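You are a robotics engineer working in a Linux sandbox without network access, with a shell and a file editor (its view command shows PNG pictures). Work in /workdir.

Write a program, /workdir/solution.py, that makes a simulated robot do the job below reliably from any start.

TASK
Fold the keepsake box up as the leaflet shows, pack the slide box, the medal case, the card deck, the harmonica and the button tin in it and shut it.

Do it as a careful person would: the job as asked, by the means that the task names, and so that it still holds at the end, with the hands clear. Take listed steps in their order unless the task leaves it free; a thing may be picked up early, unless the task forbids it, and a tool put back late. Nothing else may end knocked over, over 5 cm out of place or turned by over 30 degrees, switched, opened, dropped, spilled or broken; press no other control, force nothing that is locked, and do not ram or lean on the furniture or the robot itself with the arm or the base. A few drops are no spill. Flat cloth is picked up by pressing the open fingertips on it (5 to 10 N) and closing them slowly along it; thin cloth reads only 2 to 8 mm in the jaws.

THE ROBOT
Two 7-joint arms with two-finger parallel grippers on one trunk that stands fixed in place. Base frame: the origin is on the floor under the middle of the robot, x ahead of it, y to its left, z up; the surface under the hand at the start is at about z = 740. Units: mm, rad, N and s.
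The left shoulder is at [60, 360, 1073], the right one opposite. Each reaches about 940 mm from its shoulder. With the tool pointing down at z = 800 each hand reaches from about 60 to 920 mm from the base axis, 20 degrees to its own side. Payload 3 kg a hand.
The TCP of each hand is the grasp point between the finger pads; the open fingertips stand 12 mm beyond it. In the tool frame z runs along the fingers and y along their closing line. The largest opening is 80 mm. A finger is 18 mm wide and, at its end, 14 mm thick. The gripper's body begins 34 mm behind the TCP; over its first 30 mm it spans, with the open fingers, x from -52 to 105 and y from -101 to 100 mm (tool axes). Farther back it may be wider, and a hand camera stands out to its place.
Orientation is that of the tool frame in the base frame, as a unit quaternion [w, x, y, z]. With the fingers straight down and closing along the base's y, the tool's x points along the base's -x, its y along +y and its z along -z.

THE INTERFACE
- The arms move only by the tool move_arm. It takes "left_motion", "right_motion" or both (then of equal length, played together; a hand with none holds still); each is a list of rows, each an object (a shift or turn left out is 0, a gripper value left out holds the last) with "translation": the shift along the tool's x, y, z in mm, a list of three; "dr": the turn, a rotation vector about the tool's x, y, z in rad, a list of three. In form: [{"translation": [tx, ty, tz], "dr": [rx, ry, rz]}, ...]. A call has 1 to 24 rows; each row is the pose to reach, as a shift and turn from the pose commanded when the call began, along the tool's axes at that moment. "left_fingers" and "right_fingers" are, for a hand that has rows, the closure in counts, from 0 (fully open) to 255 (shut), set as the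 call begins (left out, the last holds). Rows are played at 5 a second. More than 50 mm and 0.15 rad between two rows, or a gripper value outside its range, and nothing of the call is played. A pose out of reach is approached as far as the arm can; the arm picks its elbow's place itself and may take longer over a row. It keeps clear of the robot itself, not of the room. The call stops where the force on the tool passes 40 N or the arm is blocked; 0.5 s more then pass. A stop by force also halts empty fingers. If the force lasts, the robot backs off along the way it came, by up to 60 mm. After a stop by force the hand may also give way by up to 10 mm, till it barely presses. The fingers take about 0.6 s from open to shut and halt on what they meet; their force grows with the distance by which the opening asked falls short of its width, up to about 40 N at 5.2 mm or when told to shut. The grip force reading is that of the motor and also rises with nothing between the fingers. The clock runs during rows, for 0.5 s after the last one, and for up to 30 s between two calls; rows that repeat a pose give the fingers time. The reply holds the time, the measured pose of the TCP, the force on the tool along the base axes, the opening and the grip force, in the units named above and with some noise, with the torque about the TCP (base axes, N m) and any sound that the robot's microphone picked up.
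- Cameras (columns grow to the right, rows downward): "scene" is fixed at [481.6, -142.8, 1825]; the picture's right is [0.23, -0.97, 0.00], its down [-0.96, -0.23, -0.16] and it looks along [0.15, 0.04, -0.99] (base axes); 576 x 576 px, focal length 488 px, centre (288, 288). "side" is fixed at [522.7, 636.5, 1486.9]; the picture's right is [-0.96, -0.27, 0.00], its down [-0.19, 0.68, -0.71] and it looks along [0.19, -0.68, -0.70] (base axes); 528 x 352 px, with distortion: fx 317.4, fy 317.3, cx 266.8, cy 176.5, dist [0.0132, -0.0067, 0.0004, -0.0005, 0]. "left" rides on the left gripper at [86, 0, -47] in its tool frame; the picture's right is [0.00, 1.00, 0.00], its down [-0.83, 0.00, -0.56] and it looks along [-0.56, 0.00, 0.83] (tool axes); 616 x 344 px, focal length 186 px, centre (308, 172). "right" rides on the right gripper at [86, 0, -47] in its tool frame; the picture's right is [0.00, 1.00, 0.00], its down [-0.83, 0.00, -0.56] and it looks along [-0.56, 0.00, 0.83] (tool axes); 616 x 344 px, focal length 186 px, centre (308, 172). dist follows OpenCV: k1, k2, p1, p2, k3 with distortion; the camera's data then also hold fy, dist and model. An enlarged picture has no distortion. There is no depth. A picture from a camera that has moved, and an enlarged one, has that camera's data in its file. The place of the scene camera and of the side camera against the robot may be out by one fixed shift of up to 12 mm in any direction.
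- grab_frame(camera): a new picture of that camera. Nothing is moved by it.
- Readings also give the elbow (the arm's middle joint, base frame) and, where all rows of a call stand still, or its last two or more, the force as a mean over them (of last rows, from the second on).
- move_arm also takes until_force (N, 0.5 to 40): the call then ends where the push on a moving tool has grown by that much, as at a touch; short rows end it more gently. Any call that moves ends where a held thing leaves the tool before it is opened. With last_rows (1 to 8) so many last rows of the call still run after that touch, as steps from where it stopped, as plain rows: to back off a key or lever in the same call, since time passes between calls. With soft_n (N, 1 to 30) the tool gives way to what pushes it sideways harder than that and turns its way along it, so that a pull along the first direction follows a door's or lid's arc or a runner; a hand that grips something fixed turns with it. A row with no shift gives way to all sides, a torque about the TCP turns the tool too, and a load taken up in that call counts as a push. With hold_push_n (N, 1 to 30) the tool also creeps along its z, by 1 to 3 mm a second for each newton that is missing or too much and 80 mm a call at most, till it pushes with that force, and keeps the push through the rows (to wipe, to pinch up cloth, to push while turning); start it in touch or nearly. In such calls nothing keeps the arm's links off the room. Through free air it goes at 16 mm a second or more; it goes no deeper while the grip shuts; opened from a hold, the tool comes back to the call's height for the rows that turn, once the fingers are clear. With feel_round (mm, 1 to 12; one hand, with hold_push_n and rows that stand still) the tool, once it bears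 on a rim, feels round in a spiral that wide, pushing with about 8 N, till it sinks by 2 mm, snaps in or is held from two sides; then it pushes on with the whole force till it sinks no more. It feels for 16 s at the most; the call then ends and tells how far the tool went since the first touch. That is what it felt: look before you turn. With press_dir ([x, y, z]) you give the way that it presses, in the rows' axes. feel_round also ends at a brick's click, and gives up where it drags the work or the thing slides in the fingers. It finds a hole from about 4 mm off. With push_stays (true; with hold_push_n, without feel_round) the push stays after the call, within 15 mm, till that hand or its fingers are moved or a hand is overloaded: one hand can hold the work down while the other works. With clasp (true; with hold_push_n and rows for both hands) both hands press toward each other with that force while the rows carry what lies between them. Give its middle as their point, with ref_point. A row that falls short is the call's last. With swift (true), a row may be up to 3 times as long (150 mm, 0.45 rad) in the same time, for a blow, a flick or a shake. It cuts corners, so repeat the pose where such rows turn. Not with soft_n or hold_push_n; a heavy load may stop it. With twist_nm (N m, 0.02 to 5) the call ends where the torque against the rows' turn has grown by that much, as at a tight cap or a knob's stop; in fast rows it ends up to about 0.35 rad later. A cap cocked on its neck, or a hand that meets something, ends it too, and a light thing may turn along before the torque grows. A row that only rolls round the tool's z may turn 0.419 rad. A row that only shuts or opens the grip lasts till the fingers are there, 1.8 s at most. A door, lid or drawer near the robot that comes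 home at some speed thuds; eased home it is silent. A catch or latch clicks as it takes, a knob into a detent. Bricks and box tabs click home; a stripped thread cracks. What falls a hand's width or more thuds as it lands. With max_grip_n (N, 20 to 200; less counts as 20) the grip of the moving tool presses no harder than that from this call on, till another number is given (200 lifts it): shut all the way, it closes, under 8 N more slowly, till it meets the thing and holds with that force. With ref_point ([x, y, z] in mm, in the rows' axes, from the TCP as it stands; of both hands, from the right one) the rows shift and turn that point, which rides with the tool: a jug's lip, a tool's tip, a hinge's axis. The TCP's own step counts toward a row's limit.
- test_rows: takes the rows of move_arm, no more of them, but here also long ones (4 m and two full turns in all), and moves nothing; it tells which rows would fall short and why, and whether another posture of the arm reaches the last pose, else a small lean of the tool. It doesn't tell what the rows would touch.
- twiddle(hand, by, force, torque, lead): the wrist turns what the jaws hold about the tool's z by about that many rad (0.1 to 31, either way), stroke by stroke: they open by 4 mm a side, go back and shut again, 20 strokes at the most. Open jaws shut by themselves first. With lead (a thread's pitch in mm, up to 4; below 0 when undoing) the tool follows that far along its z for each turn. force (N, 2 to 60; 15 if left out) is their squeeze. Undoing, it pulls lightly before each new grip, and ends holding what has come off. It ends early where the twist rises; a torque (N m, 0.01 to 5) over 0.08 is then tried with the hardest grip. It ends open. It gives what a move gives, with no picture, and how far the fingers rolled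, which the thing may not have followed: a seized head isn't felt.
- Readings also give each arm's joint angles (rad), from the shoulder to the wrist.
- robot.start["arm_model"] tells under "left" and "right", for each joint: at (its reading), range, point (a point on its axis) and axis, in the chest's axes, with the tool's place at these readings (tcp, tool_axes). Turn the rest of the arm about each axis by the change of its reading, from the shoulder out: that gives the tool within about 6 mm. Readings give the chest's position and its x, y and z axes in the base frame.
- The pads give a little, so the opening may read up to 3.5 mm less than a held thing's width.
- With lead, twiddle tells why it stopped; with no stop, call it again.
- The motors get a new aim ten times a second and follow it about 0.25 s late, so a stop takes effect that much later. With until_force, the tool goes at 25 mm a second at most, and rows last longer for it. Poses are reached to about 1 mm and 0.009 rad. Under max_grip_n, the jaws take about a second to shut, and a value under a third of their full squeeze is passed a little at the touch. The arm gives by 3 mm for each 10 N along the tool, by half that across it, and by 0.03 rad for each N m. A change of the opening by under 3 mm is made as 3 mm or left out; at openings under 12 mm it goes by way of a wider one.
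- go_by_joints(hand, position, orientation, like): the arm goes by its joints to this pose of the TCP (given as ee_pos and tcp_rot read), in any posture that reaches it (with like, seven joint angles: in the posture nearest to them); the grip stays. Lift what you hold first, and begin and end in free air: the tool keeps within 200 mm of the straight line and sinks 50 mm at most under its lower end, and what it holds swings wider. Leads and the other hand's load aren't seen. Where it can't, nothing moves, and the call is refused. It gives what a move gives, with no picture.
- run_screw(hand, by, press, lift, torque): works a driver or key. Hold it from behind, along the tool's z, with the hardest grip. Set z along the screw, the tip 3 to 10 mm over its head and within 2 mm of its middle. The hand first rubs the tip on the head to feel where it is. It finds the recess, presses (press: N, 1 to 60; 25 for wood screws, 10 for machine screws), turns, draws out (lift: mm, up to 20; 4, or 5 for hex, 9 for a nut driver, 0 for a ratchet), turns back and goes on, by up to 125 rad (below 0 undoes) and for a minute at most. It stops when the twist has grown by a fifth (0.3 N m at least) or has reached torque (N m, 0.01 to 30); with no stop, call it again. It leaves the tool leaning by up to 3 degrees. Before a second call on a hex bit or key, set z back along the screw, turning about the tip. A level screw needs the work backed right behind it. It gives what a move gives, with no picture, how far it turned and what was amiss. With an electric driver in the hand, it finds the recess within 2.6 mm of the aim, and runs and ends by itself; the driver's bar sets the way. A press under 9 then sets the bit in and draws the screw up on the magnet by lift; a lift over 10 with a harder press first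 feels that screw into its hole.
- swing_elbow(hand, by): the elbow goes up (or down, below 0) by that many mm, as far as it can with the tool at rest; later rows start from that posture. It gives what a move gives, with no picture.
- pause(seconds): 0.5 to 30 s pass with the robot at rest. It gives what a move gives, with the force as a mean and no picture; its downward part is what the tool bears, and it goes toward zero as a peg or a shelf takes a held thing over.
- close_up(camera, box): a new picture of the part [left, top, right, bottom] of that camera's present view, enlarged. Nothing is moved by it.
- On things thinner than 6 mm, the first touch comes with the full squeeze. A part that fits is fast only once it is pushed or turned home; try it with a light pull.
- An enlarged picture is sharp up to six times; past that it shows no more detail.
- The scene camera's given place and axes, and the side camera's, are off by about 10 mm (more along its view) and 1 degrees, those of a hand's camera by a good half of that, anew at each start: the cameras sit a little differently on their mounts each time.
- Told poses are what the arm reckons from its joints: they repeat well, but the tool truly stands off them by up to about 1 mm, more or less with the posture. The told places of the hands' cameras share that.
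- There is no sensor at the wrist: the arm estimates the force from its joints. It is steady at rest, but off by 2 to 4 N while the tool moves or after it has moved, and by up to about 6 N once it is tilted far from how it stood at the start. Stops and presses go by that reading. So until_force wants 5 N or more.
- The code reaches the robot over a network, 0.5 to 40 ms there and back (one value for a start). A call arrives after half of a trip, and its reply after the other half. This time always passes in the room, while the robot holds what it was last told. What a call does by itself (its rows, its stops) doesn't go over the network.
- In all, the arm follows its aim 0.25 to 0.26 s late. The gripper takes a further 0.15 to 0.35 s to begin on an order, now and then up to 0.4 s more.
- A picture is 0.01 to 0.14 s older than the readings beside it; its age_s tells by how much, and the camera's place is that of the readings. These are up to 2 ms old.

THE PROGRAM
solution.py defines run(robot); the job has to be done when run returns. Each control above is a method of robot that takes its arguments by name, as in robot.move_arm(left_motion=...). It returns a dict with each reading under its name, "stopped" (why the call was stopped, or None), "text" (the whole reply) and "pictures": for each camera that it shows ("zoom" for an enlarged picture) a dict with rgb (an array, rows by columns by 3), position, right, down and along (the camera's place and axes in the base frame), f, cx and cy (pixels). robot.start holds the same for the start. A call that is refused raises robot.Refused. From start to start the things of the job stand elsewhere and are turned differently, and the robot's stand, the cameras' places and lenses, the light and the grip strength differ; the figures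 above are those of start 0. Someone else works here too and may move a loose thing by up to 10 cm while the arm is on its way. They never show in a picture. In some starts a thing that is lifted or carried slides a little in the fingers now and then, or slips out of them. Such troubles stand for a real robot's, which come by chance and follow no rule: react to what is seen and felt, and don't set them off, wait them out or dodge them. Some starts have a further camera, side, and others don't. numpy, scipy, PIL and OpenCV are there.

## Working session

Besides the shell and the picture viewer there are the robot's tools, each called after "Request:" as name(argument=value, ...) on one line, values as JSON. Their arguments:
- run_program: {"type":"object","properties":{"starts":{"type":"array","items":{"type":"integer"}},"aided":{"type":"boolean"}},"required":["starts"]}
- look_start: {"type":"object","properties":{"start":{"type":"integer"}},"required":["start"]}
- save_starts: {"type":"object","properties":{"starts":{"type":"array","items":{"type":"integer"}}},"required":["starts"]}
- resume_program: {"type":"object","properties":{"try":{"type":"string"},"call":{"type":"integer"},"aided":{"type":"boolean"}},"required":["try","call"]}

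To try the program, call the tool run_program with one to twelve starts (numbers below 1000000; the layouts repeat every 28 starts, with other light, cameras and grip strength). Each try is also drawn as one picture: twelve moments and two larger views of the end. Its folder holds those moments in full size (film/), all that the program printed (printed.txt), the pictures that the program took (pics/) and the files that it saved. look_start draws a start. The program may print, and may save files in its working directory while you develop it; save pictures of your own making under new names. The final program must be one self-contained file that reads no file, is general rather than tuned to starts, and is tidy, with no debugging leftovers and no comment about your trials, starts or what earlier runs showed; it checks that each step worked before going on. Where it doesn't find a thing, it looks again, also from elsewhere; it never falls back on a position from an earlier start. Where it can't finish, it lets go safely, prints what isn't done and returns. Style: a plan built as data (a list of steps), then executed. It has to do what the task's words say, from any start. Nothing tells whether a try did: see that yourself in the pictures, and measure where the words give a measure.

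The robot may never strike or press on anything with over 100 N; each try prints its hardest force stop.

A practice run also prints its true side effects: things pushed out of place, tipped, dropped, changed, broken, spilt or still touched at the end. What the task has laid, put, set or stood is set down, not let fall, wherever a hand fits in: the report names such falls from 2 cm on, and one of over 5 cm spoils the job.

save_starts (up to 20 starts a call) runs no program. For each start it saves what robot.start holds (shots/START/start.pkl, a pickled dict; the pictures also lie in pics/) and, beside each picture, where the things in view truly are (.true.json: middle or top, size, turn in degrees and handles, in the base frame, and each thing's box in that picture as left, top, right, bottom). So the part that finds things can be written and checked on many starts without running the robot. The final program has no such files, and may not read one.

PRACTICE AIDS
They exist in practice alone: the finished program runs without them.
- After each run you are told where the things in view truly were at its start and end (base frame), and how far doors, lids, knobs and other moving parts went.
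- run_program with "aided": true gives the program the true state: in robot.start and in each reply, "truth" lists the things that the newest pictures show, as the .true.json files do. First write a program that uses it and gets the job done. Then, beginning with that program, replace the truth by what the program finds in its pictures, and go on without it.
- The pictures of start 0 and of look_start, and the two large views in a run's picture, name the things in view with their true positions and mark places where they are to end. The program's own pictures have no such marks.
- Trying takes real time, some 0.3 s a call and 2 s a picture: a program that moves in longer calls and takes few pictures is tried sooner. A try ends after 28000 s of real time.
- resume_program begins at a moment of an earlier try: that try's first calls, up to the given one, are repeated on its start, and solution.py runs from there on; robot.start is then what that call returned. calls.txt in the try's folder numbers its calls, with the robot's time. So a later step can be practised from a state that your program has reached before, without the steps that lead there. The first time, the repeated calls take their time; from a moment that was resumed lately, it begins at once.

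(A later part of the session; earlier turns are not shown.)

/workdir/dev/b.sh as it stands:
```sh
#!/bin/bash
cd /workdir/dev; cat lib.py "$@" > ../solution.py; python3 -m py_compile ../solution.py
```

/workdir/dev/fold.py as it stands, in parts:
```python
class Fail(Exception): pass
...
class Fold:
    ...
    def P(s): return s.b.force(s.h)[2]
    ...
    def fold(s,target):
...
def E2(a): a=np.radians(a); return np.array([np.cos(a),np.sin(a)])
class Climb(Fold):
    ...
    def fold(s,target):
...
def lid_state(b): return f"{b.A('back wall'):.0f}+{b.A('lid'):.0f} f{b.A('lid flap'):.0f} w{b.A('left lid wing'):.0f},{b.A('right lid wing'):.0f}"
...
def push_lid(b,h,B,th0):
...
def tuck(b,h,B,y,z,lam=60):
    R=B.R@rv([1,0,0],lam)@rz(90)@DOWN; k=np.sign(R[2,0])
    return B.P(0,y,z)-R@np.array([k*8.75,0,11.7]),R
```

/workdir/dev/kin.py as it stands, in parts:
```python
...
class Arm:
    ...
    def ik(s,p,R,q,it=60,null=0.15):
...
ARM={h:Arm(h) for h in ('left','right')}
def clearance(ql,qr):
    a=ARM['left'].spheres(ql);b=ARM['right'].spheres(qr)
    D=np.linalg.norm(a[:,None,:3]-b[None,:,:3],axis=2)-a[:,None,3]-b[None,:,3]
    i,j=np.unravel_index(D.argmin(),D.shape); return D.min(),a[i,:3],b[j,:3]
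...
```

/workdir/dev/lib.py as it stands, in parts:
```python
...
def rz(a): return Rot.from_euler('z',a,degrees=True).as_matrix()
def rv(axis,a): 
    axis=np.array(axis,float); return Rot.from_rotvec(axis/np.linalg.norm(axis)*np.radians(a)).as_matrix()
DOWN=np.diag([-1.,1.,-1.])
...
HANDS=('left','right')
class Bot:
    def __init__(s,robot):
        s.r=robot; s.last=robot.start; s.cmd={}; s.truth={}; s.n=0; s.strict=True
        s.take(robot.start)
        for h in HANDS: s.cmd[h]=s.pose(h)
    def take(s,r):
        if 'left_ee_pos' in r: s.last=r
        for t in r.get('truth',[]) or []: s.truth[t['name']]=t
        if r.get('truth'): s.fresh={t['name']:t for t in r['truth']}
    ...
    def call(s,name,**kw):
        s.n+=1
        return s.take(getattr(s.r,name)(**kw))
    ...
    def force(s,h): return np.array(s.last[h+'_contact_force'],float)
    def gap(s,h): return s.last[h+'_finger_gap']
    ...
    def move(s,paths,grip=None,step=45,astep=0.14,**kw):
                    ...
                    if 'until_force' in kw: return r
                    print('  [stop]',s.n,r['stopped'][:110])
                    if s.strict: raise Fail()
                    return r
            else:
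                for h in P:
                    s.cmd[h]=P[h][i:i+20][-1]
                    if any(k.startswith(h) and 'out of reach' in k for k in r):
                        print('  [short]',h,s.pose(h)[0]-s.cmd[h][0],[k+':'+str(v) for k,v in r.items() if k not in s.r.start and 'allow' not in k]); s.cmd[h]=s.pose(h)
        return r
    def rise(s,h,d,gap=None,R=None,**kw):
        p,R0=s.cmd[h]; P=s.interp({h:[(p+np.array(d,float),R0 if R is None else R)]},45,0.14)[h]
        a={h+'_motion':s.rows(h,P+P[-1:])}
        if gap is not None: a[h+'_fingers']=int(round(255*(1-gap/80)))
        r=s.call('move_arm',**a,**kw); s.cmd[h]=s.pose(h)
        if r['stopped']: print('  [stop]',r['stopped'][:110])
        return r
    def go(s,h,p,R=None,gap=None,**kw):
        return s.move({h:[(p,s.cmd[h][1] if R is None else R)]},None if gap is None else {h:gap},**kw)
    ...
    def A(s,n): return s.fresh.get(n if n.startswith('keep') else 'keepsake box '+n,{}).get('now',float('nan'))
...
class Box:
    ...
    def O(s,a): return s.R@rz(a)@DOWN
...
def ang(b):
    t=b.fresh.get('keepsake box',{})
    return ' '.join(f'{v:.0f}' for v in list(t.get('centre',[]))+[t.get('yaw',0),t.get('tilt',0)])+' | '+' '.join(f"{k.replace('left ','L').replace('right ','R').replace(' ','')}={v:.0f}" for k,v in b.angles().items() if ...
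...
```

Request:
resume_program(try="061_start10", call=543, aided=true)

```text
start 10: the program crashed; ended at 1412 s after 439 calls; force stops 1, the hardest at 44 N; side effects: keep box lid is still touched; picture: runs/075_start10/film.png
truly, at the start (base frame, mm): keepsake box middle [622.0, -43.0, 741.0], turned -4.0 degrees; slide box middle [656.0, 464.0, 750.0], turned 52.0 degrees; keepsake box inside top [622.0, -42.0, 743.0], turned -4.0 degrees; medal case middle [811.0, 419.0, 750.0], turned -10.0 degrees; card deck middle [537.0, -503.0, 749.0], turned -175.0 degrees; harmonica middle [652.0, -360.0, 749.0], turned 114.0 degrees; button tin middle [883.0, -291.0, 750.0], turned -138.0 degrees; keepsake box inner wall middle [607.0, -232.0, 741.0], turned to 0.0 degrees (shut 90.0, open 0.0); keepsake box left front ear middle [485.0, -166.0, 741.0], turned to -0.0 degrees (shut 90.0, open 0.0); keepsake box wall top middle [610.0, -204.0, 741.0], turned to -0.0 degrees (shut 90.0, open 0.0); keepsake box left back ear middle [505.0, 97.0, 741.0], turned to 0.0 degrees (shut 90.0, open 0.0); keepsake box back wall middle [632.0, 88.0, 741.0], turned to -0.0 degrees (shut 90.0, open 0.0); keepsake box front wall middle [612.0, -175.0, 741.0], turned to -0.0 degrees (shut 90.0, open 0.0); keepsake box left lid wing middle [524.0, 227.0, 741.0], turned to 0.0 degrees (shut 90.0, open 0.0); keepsake box lid middle [641.0, 215.0, 741.0], turned to 0.0 degrees (shut 90.0, open 0.0); keepsake box left side middle [495.0, -34.0, 741.0], turned to 0.0 degrees (shut 90.0, open 0.0)
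truly, at the end (base frame, mm): keepsake box middle [620.0, -30.0, 741.0], turned 2.0 degrees; slide box middle [659.0, -66.0, 753.0], turned -89.0 degrees; keepsake box inside top [620.0, -28.0, 743.0], turned 2.0 degrees; medal case middle [661.0, 18.0, 753.0], turned -89.0 degrees; card deck middle [582.0, -63.0, 752.0], turned -179.0 degrees; harmonica middle [582.0, 41.0, 752.0], turned -179.0 degrees; button tin middle [579.0, -2.0, 753.0], turned -46.0 degrees; keepsake box lid flap middle [621.0, -77.0, 924.0], turned to 96.1 degrees (shut 90.0, open 0.0); keepsake box lid middle [619.0, 7.0, 866.0], turned to 42.6 degrees (shut 90.0, open 0.0); keepsake box right lid wing middle [727.0, -6.0, 857.0], turned to 59.2 degrees (shut 90.0, open 0.0); keepsake box left lid wing middle [512.0, -11.0, 857.0], turned to 59.0 degrees (shut 90.0, open 0.0); keepsake box wall top middle [623.0, -133.0, 793.0], turned to 75.9 degrees (shut 90.0, open 0.0); keepsake box inner wall middle [623.0, -129.0, 769.0], turned to 103.1 degrees (shut 90.0, open 0.0); keepsake box right side middle [722.0, -27.0, 767.0], turned to 88.2 degrees (shut 90.0, open 0.0); keepsake box left side middle [518.0, -32.0, 767.0], turned to 88.2 degrees (shut 90.0, open 0.0); keepsake box front wall middle [623.0, -136.0, 767.0], turned to 89.7 degrees (shut 90.0, open 0.0)
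truly, parts that move: keepsake box inner wall turns from 90 (shut) to 0 (open) degrees: 0 at the start, 0 to 103.1 on the way, 103.1 at the end; keepsake box left front ear turns from 90 (shut) to 0 (open) degrees: -0 at the start, -0 to 89.6 on the way, 89.6 at the end; keepsake box wall top turns from 90 (shut) to 0 (open) degrees: -0 at the start, -0 to 86.9 on the way, 75.9 at the end; keepsake box left back ear turns from 90 (shut) to 0 (open) degrees: 0 at the start, 0 to 90 on the way, 90 at the end; keepsake box back wall turns from 90 (shut) to 0 (open) degrees: -0 at the start, -0.1 to 90.6 on the way, 90.6 at the end; keepsake box front wall turns from 90 (shut) to 0 (open) degrees: -0 at the start, -0 to 89.7 on the way, 89.7 at the end; keepsake box left lid wing turns from 90 (shut) to 0 (open) degrees: 0 at the start, 0 to 112.4 on the way, 59 at the end; keepsake box lid turns from 90 (shut) to 0 (open) degrees: 0 at the start, -1.6 to 42.6 on the way, 42.6 at the end
12 g64.8/1 |22:a12 g68.3/-0
  rest 11.9 [616.0, -9.0, 742.0]
lid flap 28:a68 g59.1/8 |28:a34 g54.0/0 |28:a34 g56.7/-0
  rest 33.7 [615.0, -10.0, 742.0]
lid flap 31:a95 g48.3/0 |31:a88 g52.9/-1 |31:a71 g61.8/0
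  rest 69.3 [616.0, -10.0, 742.0]
lid flap 23:a129 g29.4/3 |23:a107 g38.9/0 |23:a97 g55.6/2
  rest 96.8 [616.0, -8.0, 742.0]
#333 snap [616.0, -8.0, 742.0] 2.0 0 {'lid flap': 96.8, 'left lid wing': 66.0, 'wall top': 86.6, 'front wall': 89.4, 'inner wall': 92.6, 'right lid wing': 66.7, 'left side': 89.2, 'left back ear': 88.2}
medal case 43.5 [ 0.6 -0.9 -0.1] [ 0.2 -1.5 -1.9] [-0.2  0.  -2.1] [-1.  -0.2  1. ] [41.5 42.6 13. ] -88.0
harmonica 26.5 [-0.1 -0.4 -1.2] [-1.7  1.1 -1.5] [-1.1  1.5 -0.4] [-0.4  1.5 -0.7] [-36.6  68.3  12. ] -178.0
slide box 53.7 [ 0.4 -0.1 -0.2] [ 0.9  0.  -0.4] [-0.1 -0.6 -0.3] [ 0.6 -0.1  1.4] [ 37.6 -41.3  13. ] -88.0
card deck 55.6 [-0.3  0.  -1.5] [ 0.8 -0.9 -2.2] [ 0.9  1.  -1.3] [ 0.6  0.7 -0.8] [-39.3 -35.7  12. ] -178.0
press [-5.3  1.8 11.3]
drag [ 3.1 -1.  12.2]
[817.0, -297.0, 750.0]
button tin 48.1 [0.6 2.4 1.1] [-0.4  0.5 -0.1] [-0.5  0.7 -1.4] [ 0.4  1.5 -1.6] [-40.2  24.4  13. ] -45.0
CALL 415
[3.0, '10:6+5 f94 w66,67 F[ 1.7  1.3 -0.8]', '25:15+13 f94 w66,67 F[ 2.  -0.6 -1.6]', '40:29+13 f96 w66,67 F[ 0.9  0.  -1.8]', '55:44+13 f97 w66,67 F[ 2.9 -0.2  0. ]'] 14+-2 f96 w66,67
(np.float64(50.0), 0, 179, 45, 0) 44+8 f96 w66,67 [-0.8  0.8 -1.7] [ 0.5  1.  -2.6] 
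(90, 0, 179, 25.0) 82+10 f96 w66,67 [-0.1  1.7 -1. ] [-0.1  1.  -1.1] 
(90, 12, 179, 25) 90+12 f96 w66,67 [-0.9  1.4 -1.1] [ 0.   1.1 -1.3] 
CALL 436
30 [-1  2 -1] 615 -9 741 2 0 | flap=96 =30 Lwing=66 Rwing=67 back=90 top=87 Lbackear=90 Rbackear=90 Lsid
45 [-2  5  8] 617 -16 741 2 0 | flap=96 =42 Lwing=65 Rwing=65 top=87 inner=93 Lside=89 Rside=89 back=91
  [stop] 439 stopped in row 4 (left hand): the force on the tool passed its limit at 44 N (the readings are from after the 
Traceback (most recent call last):
  File "solution.py", line 504, in run
    b.move({h:[pose(90,phi,179,25)]},step=8); print(phi,np.round(b.force(h)).astype(int),ang(b).replace('lid','').replace('wall','')[:90])
    ~~~~~~^^^^^^^^^^^^^^^^^^^^^^^^^^^^^^^^^^
  File "solution.py", line 66, in move
    if s.strict: raise Fail()
                 ^^^^^^^^^^^^
<run_path>.Fail
```

```bash
cd /workdir
cat >> dev/fold.py <<'E'
def straddle(B,phi,f,a=45,b=20,g=None,out=0):
    e=E2(88+phi); n=E2(phi-2); C=np.array([106.5,1.5])+51.1*E2(88)+203*e
    PA=C-a*e+1.5*n; PB=C+b*E2(88+phi+f)+1.5*E2(phi+f-2); d=PA-PB; gap=np.linalg.norm(d); lam=np.degrees(np.arctan2(d[1],d[0]))
    g=g or gap; R=B.R@rv([1,0,0],lam)@DOWN
    return (B.P(0,*(PA+out*n))-R@np.array([0,g/2,11.7]),R),g
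def backstop(b,h,B,y=109.5):
    R=B.R@rv([1,0,0],-25)@rz(-90)@DOWN; c=np.array([-8.75,0,11.7]); p=B.P(0,y,32)-R@c
    b.move({h:[(p+B.R@[0,110,150],R),(p+B.R@[0,50,10],R)]},{h:70}); b.move({h:[(p+B.R@[0,12,0],R),(p,R)]},step=12)
def tuck_flap(b,h,B,phi0):
    q,g=straddle(B,phi0-12,105,a=38,g=80,out=40); b.move({h:[q]},{h:80}); b.call('grab_frame',camera='side')
    def leg(ws,**k):
        for w in ws:
            q,g=straddle(B,*w,**k); b.move({h:[q]*2},{h:g},step=10,astep=0.06); print(w,round(g),np.round(b.force(h)).astype(int),np.round(b.force('left')).astype(int),ang(b).replace('lid','').replace('wall','')[:70])
    leg([(phi0-12,105),(phi0+5,105),(68,105)],a=38,g=80)
    leg([(70,105)],a=45,g=60); leg([(70,105),(75,105),(79,104),(82,102),(83.5,100)])
    q,g=straddle(B,83.5,100); leg([(83.5,100)],g=g+8); b.rise(h,[0,0,45]); print('free',ang(b))
E
cat > dev/e29.py <<'E'
def run(robot):
    b=Bot(robot); h='left'
    b.call('grab_frame',camera='scene'); B=Box(b)
    def fl(f,up=0): return B.P(0,*(np.array([360.5,1.5])+(30+up)*E2(f))),B.R@rv([1,0,0],f-90)@DOWN
    b.move({h:[fl(95,70)]},{h:40}); b.call('grab_frame',camera='side'); b.move({h:[fl(95)]}); b.move({h:[fl(95)]*6},{h:0},max_grip_n=20)
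    def fl2(f,th=20): 
        return B.P(0,*(np.array([106.5,1.5])+254*E2(th)+30*E2(th+f))),B.R@rv([1,0,0],th+f-90)@DOWN
    b.move({h:[fl2(95,t) for t in (7,14,20,30)]},step=12)
    for f in (75,55,35,15):
        b.move({h:[fl2(f,30)]},step=5); print(f,lid_state(b),b.force(h))
    b.call('pause',seconds=5)
    b.move({h:[fl2(f,30) for f in (35,55,65)]},step=5); b.move({h:[fl2(65,t) for t in (42,55)]},step=12); b.call('pause',seconds=4); b.move({h:[fl2(65,t) for t in (42,30,18)]},step=12)
    b.move({h:[b.cmd[h]]*4},{h:60}); b.rise(h,[0,10,70]); b.rise(h,[0,40,30]); b.call('grab_frame',camera='side'); print('CALL',b.n,ang(b)); B=Box(b)
    pose,leg=push_lid(b,h,B,12)
    leg([(90,phi,179,25) for phi in (22,32,40,48,56,64,70)]); b.call('pause',seconds=4); leg([(90,phi,179,25) for phi in (60,50,40,30)]); b.rise(h,[0,100,60]); b.call('grab_frame',camera='side'); print('CALL',b.n,ang(b))
    B=Box(b); backstop(b,h,B); b.call('grab_frame',camera='side'); print('CALL',b.n,ang(b))
    tuck_flap(b,'right',B,b.A('lid')); print('CALL',b.n)
    h='right'; R=B.O(0); b.move({h:[(B.P(0,-70,120),R)]},{h:0})
    for z in (80,70,64,59,56,54,52.5,51):
        b.move({h:[(B.P(0,-70,z+11.7),R)]},step=6); print(z,np.round(b.force(h)).astype(int),lid_state(b))
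        if b.force(h)[2]>12: break
    b.call('pause',seconds=4); b.rise(h,[0,-100,150]); print(ang(b)); b.rise('left',[0,60,0]); b.rise('left',[0,100,150]); b.call('grab_frame',camera='side'); print(ang(b)); b.call('pause',seconds=20); b.call('grab_frame',camera='scene'); print(ang(b))
E
dev/b.sh fold.py e29.py
```

```text
(no output)
```

Request:
resume_program(try="071_start10", call=1033, aided=true)

```text
start 10: the program crashed; ended at 1495 s after 32 calls; force stops 0; side effects: keep box flap is still touched; picture: runs/076_start10/film.png
truly, at the start (base frame, mm): keepsake box middle [622.0, -43.0, 741.0], turned -4.0 degrees; slide box middle [656.0, 464.0, 750.0], turned 52.0 degrees; keepsake box inside top [622.0, -42.0, 743.0], turned -4.0 degrees; medal case middle [811.0, 419.0, 750.0], turned -10.0 degrees; card deck middle [537.0, -503.0, 749.0], turned -175.0 degrees; harmonica middle [652.0, -360.0, 749.0], turned 114.0 degrees; button tin middle [883.0, -291.0, 750.0], turned -138.0 degrees; keepsake box inner wall middle [607.0, -232.0, 741.0], turned to 0.0 degrees (shut 90.0, open 0.0); keepsake box left front ear middle [485.0, -166.0, 741.0], turned to -0.0 degrees (shut 90.0, open 0.0); keepsake box wall top middle [610.0, -204.0, 741.0], turned to -0.0 degrees (shut 90.0, open 0.0); keepsake box left back ear middle [505.0, 97.0, 741.0], turned to 0.0 degrees (shut 90.0, open 0.0); keepsake box back wall middle [632.0, 88.0, 741.0], turned to -0.0 degrees (shut 90.0, open 0.0); keepsake box front wall middle [612.0, -175.0, 741.0], turned to -0.0 degrees (shut 90.0, open 0.0); keepsake box left lid wing middle [524.0, 227.0, 741.0], turned to 0.0 degrees (shut 90.0, open 0.0); keepsake box lid middle [641.0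, 215.0, 741.0], turned to 0.0 degrees (shut 90.0, open 0.0); keepsake box left side middle [495.0, -34.0, 741.0], turned to 0.0 degrees (shut 90.0, open 0.0)
truly, at the end (base frame, mm): keepsake box middle [627.0, -16.0, 741.0], turned 2.0 degrees; slide box middle [668.0, -46.0, 753.0], turned -88.0 degrees; keepsake box inside top [627.0, -15.0, 743.0], turned 2.0 degrees; medal case middle [670.0, 35.0, 753.0], turned -88.0 degrees; card deck middle [590.0, -46.0, 752.0], turned -178.0 degrees; harmonica middle [589.0, 56.0, 752.0], turned -178.0 degrees; button tin middle [583.0, 13.0, 753.0], turned -46.0 degrees; keepsake box lid flap middle [622.0, 125.0, 984.0], turned to 76.7 degrees (shut 90.0, open 0.0); keepsake box lid middle [621.0, 137.0, 876.0], turned to 44.4 degrees (shut 90.0, open 0.0); keepsake box right lid wing middle [718.0, 120.0, 881.0], turned to 91.8 degrees (shut 90.0, open 0.0); keepsake box left lid wing middle [527.0, 113.0, 881.0], turned to 94.5 degrees (shut 90.0, open 0.0); keepsake box back wall middle [622.0, 110.0, 758.0], turned to 41.0 degrees (shut 90.0, open 0.0); keepsake box right back ear middle [696.0, 91.0, 767.0], turned to 86.6 degrees (shut 90.0, open 0.0); keepsake box left back ear middle [550.0, 85.0, 767.0], turned to 88.8 degrees (shut 90.0, open 0.0); keepsake box right side middle [729.0, -13.0, 767.0], turned to 89.1 degrees (shut 90.0, open 0.0); keepsake box left side middle [525.0, -20.0, 767.0], turned to 89.0 degrees (shut 90.0, open 0.0)
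truly, parts that move: keepsake box inner wall turns from 90 (shut) to 0 (open) degrees: 0 at the start, 0 to 92.6 on the way, 92.6 at the end; keepsake box left front ear turns from 90 (shut) to 0 (open) degrees: -0 at the start, -0 to -0 on the way, -0 at the end; keepsake box wall top turns from 90 (shut) to 0 (open) degrees: -0 at the start, -0 to 86.6 on the way, 86.6 at the end; keepsake box left back ear turns from 90 (shut) to 0 (open) degrees: 0 at the start, 0 to 89.5 on the way, 88.8 at the end; keepsake box back wall turns from 90 (shut) to 0 (open) degrees: -0 at the start, -0 to 89.2 on the way, 41 at the end; keepsake box front wall turns from 90 (shut) to 0 (open) degrees: -0 at the start, -0 to 89.4 on the way, 89.4 at the end; keepsake box left lid wing turns from 90 (shut) to 0 (open) degrees: 0 at the start, 0 to 94.6 on the way, 94.5 at the end; keepsake box lid turns from 90 (shut) to 0 (open) degrees: 0 at the start, 0 to 70.1 on the way, 44.4 at the end
75 21+12 f72 w95,92 [ 1.3 -0.3 -1.8]
55 21+11 f53 w95,92 [ 0.2 -0.4 -1.8]
35 22+10 f33 w95,92 [ 0.9 -0.7 -3. ]
15 22+10 f13 w95,92 [-0.6 -0.7 -1.8]
CALL 19 627 -16 741 2 0 | lidflap=57 lid=1 Rlidwing=92 Llidwing=94 backwall=13 walltop=87 Rbackear=86 frontwall=89 Lbackear=86
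(np.float64(50.0), 0, 179, 45, 0) 41+11 f57 w94,92 [-1.3  1.7 -2.5] [ 1.7  0.  -0.8] 
(90, 0, 179, 25.0) 80+13 f57 w94,92 [-0.7  1.3 -1. ] [ 0.2 -0.8 -0.9] 
(90, 12, 179, 25) 89+13 f57 w94,92 [-1.4  0.5  0.4] [ 0.1 -0.9 -0.8] 
(90, 70, 179, 25) nan+70 f57 w94,92 [-0.4  1.   0.7] [ 0.1 -0.9 -1.1] 
(90, 30, 179, 25) 72+52 f57 w94,92 [-1.1  0.2 -1. ] [ 0.4 -0.9 -1.1] 
CALL 30 627 -17 741 2 0 | lidflap=58 lid=39 Rlidwing=92 Llidwing=94 backwall=48 Rbackear=87 Lbackear=89 Rside=89 Lside=89
  [short] left [  4.2 -57.5  48.6] ['left hand out of reach, approached as far as the arm can:row 8 (row 8: joint 7 at its end (1 is at the shoulder); short by 6.0 mm and 0.14 rad)']
Traceback (most recent call last):
  File "solution.py", line 521, in run
    B=Box(b); backstop(b,h,B); b.call('grab_frame',camera='side'); print('CALL',b.n,ang(b))
              ~~~~~~~~^^^^^^^
  File "solution.py", line 497, in backstop
    b.move({h:[(p+B.R@[0,110,150],R),(p+B.R@[0,50,10],R)]},{h:70}); b.move({h:[(p+B.R@[0,12,0],R),(p,R)]},step=12)
    ~~~~~~^^^^^^^^^^^^^^^^^^^^^^^^^^^^^^^^^^^^^^^^^^^^^^^^^^^^^^^^
  File "solution.py", line 51, in move
    r=s.call('move_arm',**a)
  File "solution.py", line 24, in call
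    return s.take(getattr(s.r,name)(**kw))
                  ~~~~~~~~~~~~~~~~~^^^^^^
Refused: row 1 steps farther than a row can; nothing moved
```

```bash
cd /workdir
python3 - <<'E'
s=open('dev/fold.py').read()
s=s[:s.index('def straddle')]
s+='''def straddle(B,phi,f,a=45,b=20,g=None,out=0,lam=None):
    e=E2(88+phi); n=E2(phi-2); C=np.array([106.5,1.5])+51.1*E2(88)+203*e
    PA=C-a*e+1.5*n; PB=C+b*E2(88+phi+f)+1.5*E2(phi+f-2); d=PA-PB; gap=np.linalg.norm(d)
    if lam is None: lam=np.degrees(np.arctan2(d[1],d[0]))
    g=g or gap; R=B.R@rv([1,0,0],lam)@DOWN
    return (B.P(0,*(PA+out*n))-R@np.array([0,g/2,11.7]),R),g
def back_pose(B,y,z,lam):
    R=B.R@rv([1,0,0],-lam)@rz(-90)@DOWN; return B.P(0,y,z)-R@np.array([-8.75,0,11.7]),R
def short(b): return ang(b).replace('lid ','').replace('wall','')[:84]
def drag_tray(b,h,B,x,y,yaw=0):
    R=B.O(0); o=np.array([0,-103.2,50.]); p=B.P(*o)
    b.move({h:[(p+[0,0,70],R)]},{h:34}); b.go(h,p); b.move({h:[(p,R)]*6},{h:0},max_grip_n=20); print('wall',b.gap(h))
    q=np.array([x,y,740])+rz(yaw)@o; b.move({h:[(q,rz(yaw)@DOWN)]},step=12); b.move({h:[b.cmd[h]]*4},{h:34}); b.rise(h,[0,0,90])
def shut_lid(b,B,th0,f0):
    h,k='right','left'
    def say(t): print(t,np.round(b.force(h)).astype(int),np.round(b.force(k)).astype(int),short(b))
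    def fl(th,phi,lam,tilt,up=0):
        q=np.array([106.5,1.5])+51.1*E2(th)+203.5*E2(th+phi)+(30+up)*E2(90+lam)
        return B.P(-30,*q),B.R@rv([1,0,0],lam)@rv([0,1,0],-tilt)@DOWN
    l0=th0+f0-90+15
    b.go(k,B.P(0,480,230),B.O(-60),gap=0)
    b.move({h:[fl(th0,0,l0,15,70)]},{h:50}); b.call('grab_frame',camera='side'); b.move({h:[fl(th0,0,l0,15)]}); b.move({h:[b.cmd[h]]*6},{h:0},max_grip_n=20); say(b.gap(h))
    for a in (30,50,70,88):
        b.move({h:[fl(t,10*min(1,t/25),l0+(50-l0)*(t-th0)/(88-th0),15) for t in np.linspace(max(th0,a-20),a,5)[1:]]},step=12); say(a)
    b.move({k:[back_pose(B,190,130,45)]}); b.move({k:[back_pose(B,120,112,45),back_pose(B,102.5,112,45)]},step=12); say('backed')
    b.move({h:[b.cmd[h]]*4},{h:60}); say('let go'); b.move({h:[fl(88,10,50,15,55)]},{h:80}); say('CALL %d'%b.n)
    S=lambda phi,**kw:straddle(B,phi,105,g=80,**kw)[0]
    p,R=S(1,a=18,lam=-12); b.move({h:[(p+[0,0,70],R)]}); b.call('grab_frame',camera='side'); b.move({h:[(p,R)]},step=12); say('astride')
    b.move({h:[S(x,a=18+(x-1)*.2,lam=-12) for x in (8,16,24,32)]},step=12); say(32)
    b.move({k:[back_pose(B,122,112,45),back_pose(B,122,40,35),back_pose(B,109.3,40,35)]},step=12); say('CALL %d'%b.n)
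    b.move({h:[S(x,a=24+(x-32)*.5,lam=-12+(x-32)*.6) for x in (40,48,56,62,68)]},step=12); b.call('grab_frame',camera='side'); say(68)
    for phi,f,g in ((70,105,62),(70,105,None),(75,105,None),(79,104,None),(82,102,None),(83.5,100,None)):
        q,g=straddle(B,phi,f,g=g); b.move({h:[q]*2},{h:g},step=10,astep=0.06); say((phi,round(g)))
    q,g=straddle(B,83.5,100,g=g+8); b.move({h:[q]*3},{h:g}); say('open'); b.rise(h,[0,0,45]); say('CALL %d'%b.n)
    R=B.O(0); b.move({h:[(B.P(0,-70,130),R)]},{h:0})
    for z in (80,70,64,59,56,54,52.5,51):
        b.move({h:[(B.P(0,-70,z+11.7),R)]},step=6); say(z)
        if b.force(h)[2]>12: break
    b.call('pause',seconds=4); b.rise(h,[0,-100,150]); say('up'); b.rise(k,[0,60,0]); b.rise(k,[0,100,150]); b.call('grab_frame',camera='side'); say('clear'); b.call('pause',seconds=20); b.call('grab_frame',camera='scene'); say('end')
'''
open('dev/fold.py','w').write(s)
s=open('dev/lib.py').read()
s=s.replace("""print('  [short]',h,s.pose(h)[0]-s.cmd[h][0],[k+':'+str(v) for k,v in r.items() if k not in s.r.start and 'allow' not in k]); s.cmd[h]=s.pose(h)""","""print('  [short]',h,s.pose(h)[0]-s.cmd[h][0],[k+':'+str(v) for k,v in r.items() if k not in s.r.start and 'allow' not in k]); s.cmd[h]=s.pose(h)
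                        if i+20<N: raise Fail()""")
open('dev/lib.py','w').write(s)
E
cat > dev/e30.py <<'E'
def run(robot):
    b=Bot(robot)
    b.call('grab_frame',camera='scene'); B=Box(b); drag_tray(b,'right',B,630,-190); b.call('grab_frame',camera='side'); print('CALL',b.n,ang(b))
    shut_lid(b,Box(b),13.5,57)
E
dev/b.sh fold.py e30.py
```

```text
(no output)
```

Request:
resume_program(try="076_start10", call=1052, aided=true)

```text
start 10: the program ran to its end; ended at 1560 s after 53 calls; force stops 0; side effects: none; picture: runs/077_start10/film.png
truly, at the start (base frame, mm): keepsake box middle [622.0, -43.0, 741.0], turned -4.0 degrees; slide box middle [656.0, 464.0, 750.0], turned 52.0 degrees; keepsake box inside top [622.0, -42.0, 743.0], turned -4.0 degrees; medal case middle [811.0, 419.0, 750.0], turned -10.0 degrees; card deck middle [537.0, -503.0, 749.0], turned -175.0 degrees; harmonica middle [652.0, -360.0, 749.0], turned 114.0 degrees; button tin middle [883.0, -291.0, 750.0], turned -138.0 degrees; keepsake box inner wall middle [607.0, -232.0, 741.0], turned to 0.0 degrees (shut 90.0, open 0.0); keepsake box left front ear middle [485.0, -166.0, 741.0], turned to -0.0 degrees (shut 90.0, open 0.0); keepsake box wall top middle [610.0, -204.0, 741.0], turned to -0.0 degrees (shut 90.0, open 0.0); keepsake box left back ear middle [505.0, 97.0, 741.0], turned to 0.0 degrees (shut 90.0, open 0.0); keepsake box back wall middle [632.0, 88.0, 741.0], turned to -0.0 degrees (shut 90.0, open 0.0); keepsake box front wall middle [612.0, -175.0, 741.0], turned to -0.0 degrees (shut 90.0, open 0.0); keepsake box left lid wing middle [524.0, 227.0, 741.0], turned to 0.0 degrees (shut 90.0, open 0.0); keepsake box lid middle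 [641.0, 215.0, 741.0], turned to 0.0 degrees (shut 90.0, open 0.0); keepsake box left side middle [495.0, -34.0, 741.0], turned to 0.0 degrees (shut 90.0, open 0.0)
truly, at the end (base frame, mm): keepsake box middle [630.0, -189.0, 741.0], turned 0.0 degrees; slide box middle [670.0, -220.0, 753.0], turned -90.0 degrees; keepsake box inside top [630.0, -187.0, 743.0], turned 0.0 degrees; medal case middle [675.0, -139.0, 753.0], turned -90.0 degrees; card deck middle [592.0, -217.0, 752.0], turned 180.0 degrees; harmonica middle [595.0, -115.0, 752.0], turned 180.0 degrees; button tin middle [588.0, -158.0, 753.0], turned -48.0 degrees; keepsake box lid flap middle [630.0, 178.0, 798.0], turned to 56.6 degrees (shut 90.0, open 0.0); keepsake box lid middle [630.0, 69.0, 764.0], turned to -0.4 degrees (shut 90.0, open 0.0); keepsake box wall top middle [630.0, -292.0, 793.0], turned to 84.4 degrees (shut 90.0, open 0.0); keepsake box left lid wing middle [535.0, 70.0, 785.0], turned to 94.5 degrees (shut 90.0, open 0.0); keepsake box right lid wing middle [726.0, 70.0, 785.0], turned to 91.8 degrees (shut 90.0, open 0.0); keepsake box front wall middle [630.0, -295.0, 767.0], turned to 89.5 degrees (shut 90.0, open 0.0); keepsake box inner wall middle [630.0, -288.0, 768.0], turned to 94.8 degrees (shut 90.0, open 0.0); keepsake box right front ear middle [703.0, -292.0, 767.0], turned to 89.6 degrees (shut 90.0, open 0.0); keepsake box back wall middle [630.0, -57.0, 745.0], turned to 8.8 degrees (shut 90.0, open 0.0)
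truly, parts that move: keepsake box inner wall turns from 90 (shut) to 0 (open) degrees: 0 at the start, 0 to 94.8 on the way, 94.8 at the end; keepsake box left front ear turns from 90 (shut) to 0 (open) degrees: -0 at the start, -0 to -0 on the way, -0 at the end; keepsake box wall top turns from 90 (shut) to 0 (open) degrees: -0 at the start, -0 to 86.6 on the way, 84.4 at the end; keepsake box left back ear turns from 90 (shut) to 0 (open) degrees: 0 at the start, 0 to 85.5 on the way, 85.5 at the end; keepsake box back wall turns from 90 (shut) to 0 (open) degrees: -0 at the start, -0 to 43.6 on the way, 8.8 at the end; keepsake box front wall turns from 90 (shut) to 0 (open) degrees: -0 at the start, -0 to 89.5 on the way, 89.5 at the end; keepsake box left lid wing turns from 90 (shut) to 0 (open) degrees: 0 at the start, 0 to 94.6 on the way, 94.5 at the end; keepsake box lid turns from 90 (shut) to 0 (open) degrees: 0 at the start, -0.4 to 15.5 on the way, -0.4 at the end
 1: the arm would meet the other arm; short by 11.0 mm and 0.052 rad)']
32 [ 0  1 -1] [-2  1 -1] 630 -189 741 0 0 | back=13 Lbackear=86 Rbackear=86 lid=1 Llidwing=94 Rlidwing=92 Lsi
CALL 26 [0 0 0] [-2  1 -1] 630 -189 741 0 0 | back=11 Lbackear=86 Rbackear=86 lid=0 Lside=89 Rside=89 Llidwing=
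68 [0 1 0] [-2  0 -1] 630 -189 741 0 0 | back=11 top=84 Lbackear=86 Rbackear=86 inner=95 front=90 Rfrontea
(70, 62) [0 0 0] [-2  0 -1] 630 -189 741 0 0 | back=11 Lbackear=86 top=84 Rbackear=86 inner=95 front=90 Rfrontea
(70, 46) [ 2  1 -1] [-2  0 -1] 630 -189 741 0 0 | back=11 Lbackear=86 Rbackear=86 top=84 inner=95 front=90 Rfrontea
(75, 46) [1 2 0] [-2  0 -1] 630 -189 741 0 0 | back=11 top=84 Lbackear=86 Rbackear=86 inner=95 front=90 Rfrontea
(79, 47) [0 1 0] [-2  0 -1] 630 -189 741 0 0 | back=11 top=84 inner=95 Lbackear=86 front=90 Rbackear=86 Rfrontea
(82, 47) [0 0 0] [-1  0 -2] 630 -189 741 0 0 | back=11 top=84 inner=95 front=90 Lbackear=86 Rbackear=86 Rfrontea
(83.5, 48) [ 0  1 -1] [-1  0 -2] 630 -189 741 0 0 | back=11 top=84 inner=95 front=90 Lbackear=86 Rbackear=86 Rfrontea
open [-1  1 -2] [-1  0 -2] 630 -189 741 0 0 | top=84 back=11 inner=95 front=90 Lbackear=86 Rbackear=86 Rfrontea
CALL 37 [2 1 0] [-1  0 -2] 630 -189 741 0 0 | back=11 top=84 Lbackear=86 Rbackear=86 inner=95 front=90 Rfrontea
80 [0 2 0] [-1  1 -2] 630 -189 741 0 0 | back=11 top=84 inner=95 front=90 Lbackear=86 Rbackear=86 Rfrontea
70 [0 2 0] [-1  1 -2] 630 -189 741 0 0 | back=11 top=84 inner=95 front=90 Lbackear=86 Rbackear=86 Rfrontea
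64 [0 2 1] [-1  0 -2] 630 -189 741 0 0 | back=11 top=84 inner=95 front=90 Lbackear=86 Rbackear=86 Rfrontea
59 [0 1 0] [-1  1 -2] 630 -189 741 0 0 | top=84 back=11 inner=95 front=90 Lbackear=86 Rbackear=86 Rfrontea
56 [0 1 0] [-1  1 -2] 630 -189 741 0 0 | top=84 back=11 inner=95 front=90 Lbackear=86 Rbackear=86 Rfrontea
54 [0 1 0] [-1  1 -2] 630 -189 741 0 0 | top=84 back=11 inner=95 front=90 Lbackear=86 Rbackear=86 Rfrontea
52.5 [0 1 0] [-1  1 -2] 630 -189 741 0 0 | top=84 back=11 inner=95 front=90 Lbackear=86 Rbackear=86 Rfrontea
51 [0 1 0] [-1  1 -2] 630 -189 741 0 0 | top=84 back=11 inner=95 front=90 Lbackear=86 Rbackear=86 Rfrontea
up [ 2  1 -1] [-1  0 -2] 630 -189 741 0 0 | back=11 Lbackear=86 Rbackear=86 lid=0 Lside=89 Rside=89 Llidwing=
clear [2 0 0] [ 0 -1 -2] 630 -189 741 0 0 | lidflap=57 top=84 Llidwing=94 Rlidwing=92 front=90 inner=95 Rfron
end [ 2  0 -1] [ 0 -1 -2] 630 -189 741 0 0 | lidflap=57 top=84 Llidwing=94 Rlidwing=92 front=90 inner=95 Rfron
```

```bash
cd /workdir; head -14 runs/077_start10/printed.txt | cut -c1-260
```

```text
wall 9.2
CALL 8 630 -189 741 0 0 | walltop=84 innerwall=95 frontwall=90 Rfrontear=90 Rside=89 Lside=89 lidflap=57 Rbackear=86 Lbackear=86
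  [short] right [  4.1 -67.1  -3.5] ['right hand out of reach, approached as far as the arm can:row 10 (row 10: the arm would meet the other arm; short by 25.0 mm and 0.017 rad)']
  [short] right [  4.2 -61.7  66.3] ['right hand out of reach, approached as far as the arm can:row 1 (row 1: the arm would meet the other arm; short by 30.0 mm and 0.017 rad)']
0.0 [0 1 0] [ 0  0 -1] 630 -189 741 0 0 | lidflap=57 Llidwing=94 lid=1 Rlidwing=92 back=13 Lbackear=86 Rbac
  [short] right [  4.2  -8.  -30.6] ['right hand out of reach, approached as far as the arm can:row 1 (row 1: the arm would meet the other arm; short by 11.0 mm and 0.017 rad)']
30 [0 1 0] [ 0  0 -1] 630 -189 741 0 0 | lidflap=57 Llidwing=94 lid=1 Rlidwing=92 back=13 Lbackear=86 Rbac
50 [0 1 0] [ 0  0 -1] 630 -189 741 0 0 | lidflap=57 Llidwing=94 lid=1 Rlidwing=92 Lbackear=86 back=13 Rbac
70 [0 2 0] [ 0  0 -1] 630 -189 741 0 0 | lidflap=57 Llidwing=94 Lbackear=86 lid=1 back=13 Rbackear=86 Rlid
88 [ 1  1 -1] [ 0  1 -1] 630 -189 741 0 0 | lidflap=57 Lbackear=86 Lside=89 Rbackear=86 top=84 back=13 Rside=
backed [ 1  2 -2] [-2  2 -2] 630 -189 741 0 0 | back=13 Lbackear=86 Rbackear=86 lid=1 Llidwing=94 Rlidwing=92 Lsi
let go [ 1  2 -2] [-2  1 -2] 630 -189 741 0 0 | back=13 Lbackear=86 Rbackear=86 lid=1 Llidwing=94 Rlidwing=92 Lsi
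CALL 21 [0 2 1] [-2  1 -1] 630 -189 741 0 0 | back=13 Lbackear=86 Rbackear=86 lid=1 Llidwing=94 Rlidwing=92 Lsi
  [short] right [-10.3 -20.2  -6.1] ['right hand out of reach, approached as far as the arm can:row 6 (row 6: the arm would meet the other arm; short by 5.0 mm and 0.07 rad)']
```

```bash
cd /workdir; cat > tmp/k2.py <<'E'
import sys; sys.path.insert(0,'dev')
from kin import *
exec(open('dev/lib.py').read().split('class Bot')[0]); 
src=open('dev/fold.py').read()
def E2(a): a=np.radians(a); return np.array([np.cos(a),np.sin(a)])
exec(src[src.index('def straddle'):src.index('def short')])
class B:
    c=np.array([630,-190,740.]); R=np.eye(3)
    P=staticmethod(lambda x,y,z:B.c+[x,y,z])
def fl(th,phi,lam,tilt,up=0):
    q=np.array([106.5,1.5])+51.1*E2(th)+203.5*E2(th+phi)+(30+up)*E2(90+lam)
    return B.P(-30,*q),B.R@rv([1,0,0],lam)@rv([0,1,0],-tilt)@DOWN
def cl(tag,l,r):
    ql,el,ml=ARM['left'].ik(*l,ARM['left'].q0+[0,0,0,0,0,0,0]); qr,er,mr=ARM['right'].ik(*r,ARM['right'].q0)
    d,a,b=clearance(ql,qr); print(tag,f'{d:.0f}',np.round(a-B.c),np.round(b-B.c),f'err {el:.0f} {er:.0f} marg {ml.min():.2f} {mr.min():.2f}')
cl('park',(B.P(0,480,230),rz(-60)@DOWN),fl(13,0,-5,15))
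cl('park2',(np.array([450,520,950]),rz(-60)@DOWN),fl(13,0,-5,15))
for lam in (45,55,65):
  for z in (112,95):
    L=back_pose(B,102.5,z,lam)
    cl(f'{lam} {z} grip',L,fl(88,10,50,15))
    for l2 in (-12,0,10):
        cl(f'{lam} {z} astride {l2}',L,straddle(B,1,105,g=80,a=18,lam=l2)[0])
    cl(f'{lam} {z} 32',L,straddle(B,32,105,g=80,a=24,lam=-12)[0])
L=back_pose(B,109.3,40,35)
for x in (32,48,68): cl(x,L,straddle(B,x,105,g=80,a=24+(x-32)*.5,lam=-12+(x-32)*.6)[0])
E
python3 tmp/k2.py
```

```text
park -11 [-65. 442. 305.] [-86. 375. 297.] err 0 0 marg 0.95 0.83
park2 185 [-246.  619.  417.] [-97. 379. 339.] err 0 0 marg 0.41 0.83
45 112 grip 77 [-86. 212. 312.] [-44.  64. 365.] err 0 0 marg 0.83 0.77
45 112 astride -12 12 [-86. 212. 312.] [  0. 165. 315.] err 0 0 marg 0.83 1.25
45 112 astride 0 22 [-86. 212. 312.] [  0. 148. 304.] err 0 0 marg 0.83 1.14
45 112 astride 10 29 [-86. 212. 312.] [  0. 136. 309.] err 0 0 marg 0.83 1.07
45 112 32 57 [  0. 150. 201.] [  0.  68. 266.] err 0 0 marg 0.83 1.07
45 95 grip 83 [-86. 212. 295.] [-44.  64. 365.] err 0 0 marg 0.78 0.77
45 95 astride -12 15 [-86. 212. 295.] [  0. 161. 295.] err 0 0 marg 0.78 1.25
45 95 astride 0 22 [-86. 212. 295.] [  0. 148. 304.] err 0 0 marg 0.78 1.14
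45 95 astride 10 31 [-86. 212. 295.] [  0. 136. 309.] err 0 0 marg 0.78 1.07
45 95 32 68 [  0. 150. 184.] [  0.  68. 266.] err 0 0 marg 0.78 1.07
55 112 grip 95 [-64. 234. 306.] [-44.  64. 365.] err 0 0 marg 0.71 0.77
55 112 astride -12 9 [-64. 234. 306.] [  0. 165. 315.] err 0 0 marg 0.71 1.25
55 112 astride 0 22 [-64. 234. 306.] [  0. 148. 304.] err 0 0 marg 0.71 1.14
55 112 astride 10 32 [-64. 234. 306.] [  0. 136. 309.] err 0 0 marg 0.71 1.07
55 112 32 69 [  0. 140. 174.] [  0.  68. 266.] err 0 0 marg 0.71 1.07
55 95 grip 101 [-63. 233. 289.] [-44.  64. 365.] err 0 0 marg 0.66 0.77
55 95 astride -12 11 [-63. 233. 289.] [  0. 161. 295.] err 0 0 marg 0.66 1.25
55 95 astride 0 22 [-63. 233. 289.] [  0. 148. 304.] err 0 0 marg 0.66 1.14
55 95 astride 10 33 [-63. 233. 289.] [  0. 136. 309.] err 0 0 marg 0.66 1.07
55 95 32 83 [  0. 140. 157.] [  0.  68. 266.] err 0 0 marg 0.66 1.07
65 112 grip 123 [-35. 259. 293.] [-44.  64. 365.] err 0 0 marg 0.61 0.77
65 112 astride -12 18 [-35. 259. 293.] [  0. 165. 315.] err 0 0 marg 0.61 1.25
65 112 astride 0 32 [-35. 259. 293.] [  0. 148. 304.] err 0 0 marg 0.61 1.14
65 112 astride 10 44 [-35. 259. 293.] [  0. 136. 309.] err 0 0 marg 0.61 1.07
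65 112 32 81 [  0. 151. 167.] [  0.  68. 266.] err 0 0 marg 0.61 1.07
65 95 grip 129 [-32. 259. 277.] [-44.  64. 365.] err 0 0 marg 0.57 0.77
65 95 astride -12 20 [-32. 259. 277.] [  0. 161. 295.] err 0 0 marg 0.57 1.25
65 95 astride 0 34 [-32. 259. 277.] [  0. 148. 304.] err 0 0 marg 0.57 1.14
65 95 astride 10 46 [-32. 259. 277.] [  0. 136. 309.] err 0 0 marg 0.57 1.07
65 95 32 95 [  0. 151. 150.] [  0.  68. 266.] err 0 0 marg 0.57 1.07
32 82 [-100.  200.  243.] [  0.  68. 266.] err 0 0 marg 0.75 1.07
48 107 [  0. 141. 136.] [  0.  24. 238.] err 0 0 marg 0.75 0.96
68 112 [  0. 124. 111.] [  0. -15. 191.] err 0 0 marg 0.75 0.90
```

```bash
cd /workdir; python3 - <<'E'
s=open('dev/fold.py').read()
s=s.replace("def straddle(B,phi,f,a=45,b=20,g=None,out=0,lam=None):","def straddle(B,phi,f,a=45,b=20,g=None,out=0,lam=None,x=35):").replace("return (B.P(0,*(PA+out*n))","return (B.P(x,*(PA+out*n))")
s=s.replace("def back_pose(B,y,z,lam):","def back_pose(B,y,z,lam,x=-65):").replace("return B.P(0,y,z)-R@np.array([-8.75,0,11.7]),R","return B.P(x,y,z)-R@np.array([-8.75,0,11.7]),R")
s=s.replace("b.go(k,B.P(0,480,230),B.O(-60),gap=0)","b.go(k,[450,520,950],B.O(-60),gap=0)")
s=s.replace("b.move({k:[back_pose(B,190,130,45)]}); b.move({k:[back_pose(B,120,112,45),back_pose(B,102.5,112,45)]},step=12)","b.move({k:[back_pose(B,220,130,55)]}); b.move({k:[back_pose(B,120,112,55),back_pose(B,102.5,112,55)]},step=12)")
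s=s.replace("[back_pose(B,122,112,45),back_pose(B,122,40,35),back_pose(B,109.3,40,35)]","[back_pose(B,122,112,55),back_pose(B,122,40,35,30),back_pose(B,109.3,40,35,30)]")
s=s.replace("lam=-12); b.move","lam=-8); b.move").replace("*.2,lam=-12)","*.2,lam=-8)").replace("lam=-12+(x-32)*.6","lam=-8+(x-32)*.5")
open('dev/fold.py','w').write(s)
s=open('tmp/k2.py').read().replace("(45,55,65)","(50,55)").replace("(112,95)","(112,)").replace("(-12,0,10)","(-8,0)").replace("109.3,40,35)","109.3,40,35,30)")
open('tmp/k2.py','w').write(s)
E
python3 tmp/k2.py
cat > dev/e30.py <<'E'
def run(robot):
    b=Bot(robot)
    b.call('grab_frame',camera='side'); print('CALL',b.n,ang(b))
    shut_lid(b,Box(b),13.5,57)
E
dev/b.sh fold.py e30.py
```

```text
park -11 [-65. 442. 305.] [-86. 375. 297.] err 0 0 marg 0.95 0.83
park2 185 [-246.  619.  417.] [-97. 379. 339.] err 0 0 marg 0.41 0.83
50 112 grip 100 [-133.  218.  314.] [-44.  64. 365.] err 0 0 marg 0.73 0.77
50 112 astride -8 73 [-65. 217. 196.] [ 35. 157. 299.] err 0 0 marg 0.73 1.30
50 112 astride 0 80 [-65. 217. 196.] [ 35. 148. 304.] err 0 0 marg 0.73 1.29
50 112 32 91 [ 10. 159. 148.] [ 35.  68. 266.] err 0 0 marg 0.73 1.21
55 112 grip 108 [-123.  231.  309.] [-44.  64. 365.] err 0 0 marg 0.70 0.77
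55 112 astride -8 83 [-65. 224. 186.] [ 35. 157. 299.] err 0 0 marg 0.70 1.30
55 112 astride 0 90 [-65. 224. 186.] [ 35. 148. 304.] err 0 0 marg 0.70 1.29
55 112 32 97 [ 10. 162. 143.] [ 35.  68. 266.] err 0 0 marg 0.70 1.21
32 82 [-69. 198. 245.] [ 35.  68. 266.] err 0 0 marg 0.71 1.21
48 107 [ 30. 141. 136.] [ 35.  24. 238.] err 0 0 marg 0.71 1.09
68 112 [ 30. 124. 111.] [ 35. -15. 191.] err 0 0 marg 0.71 1.04
```

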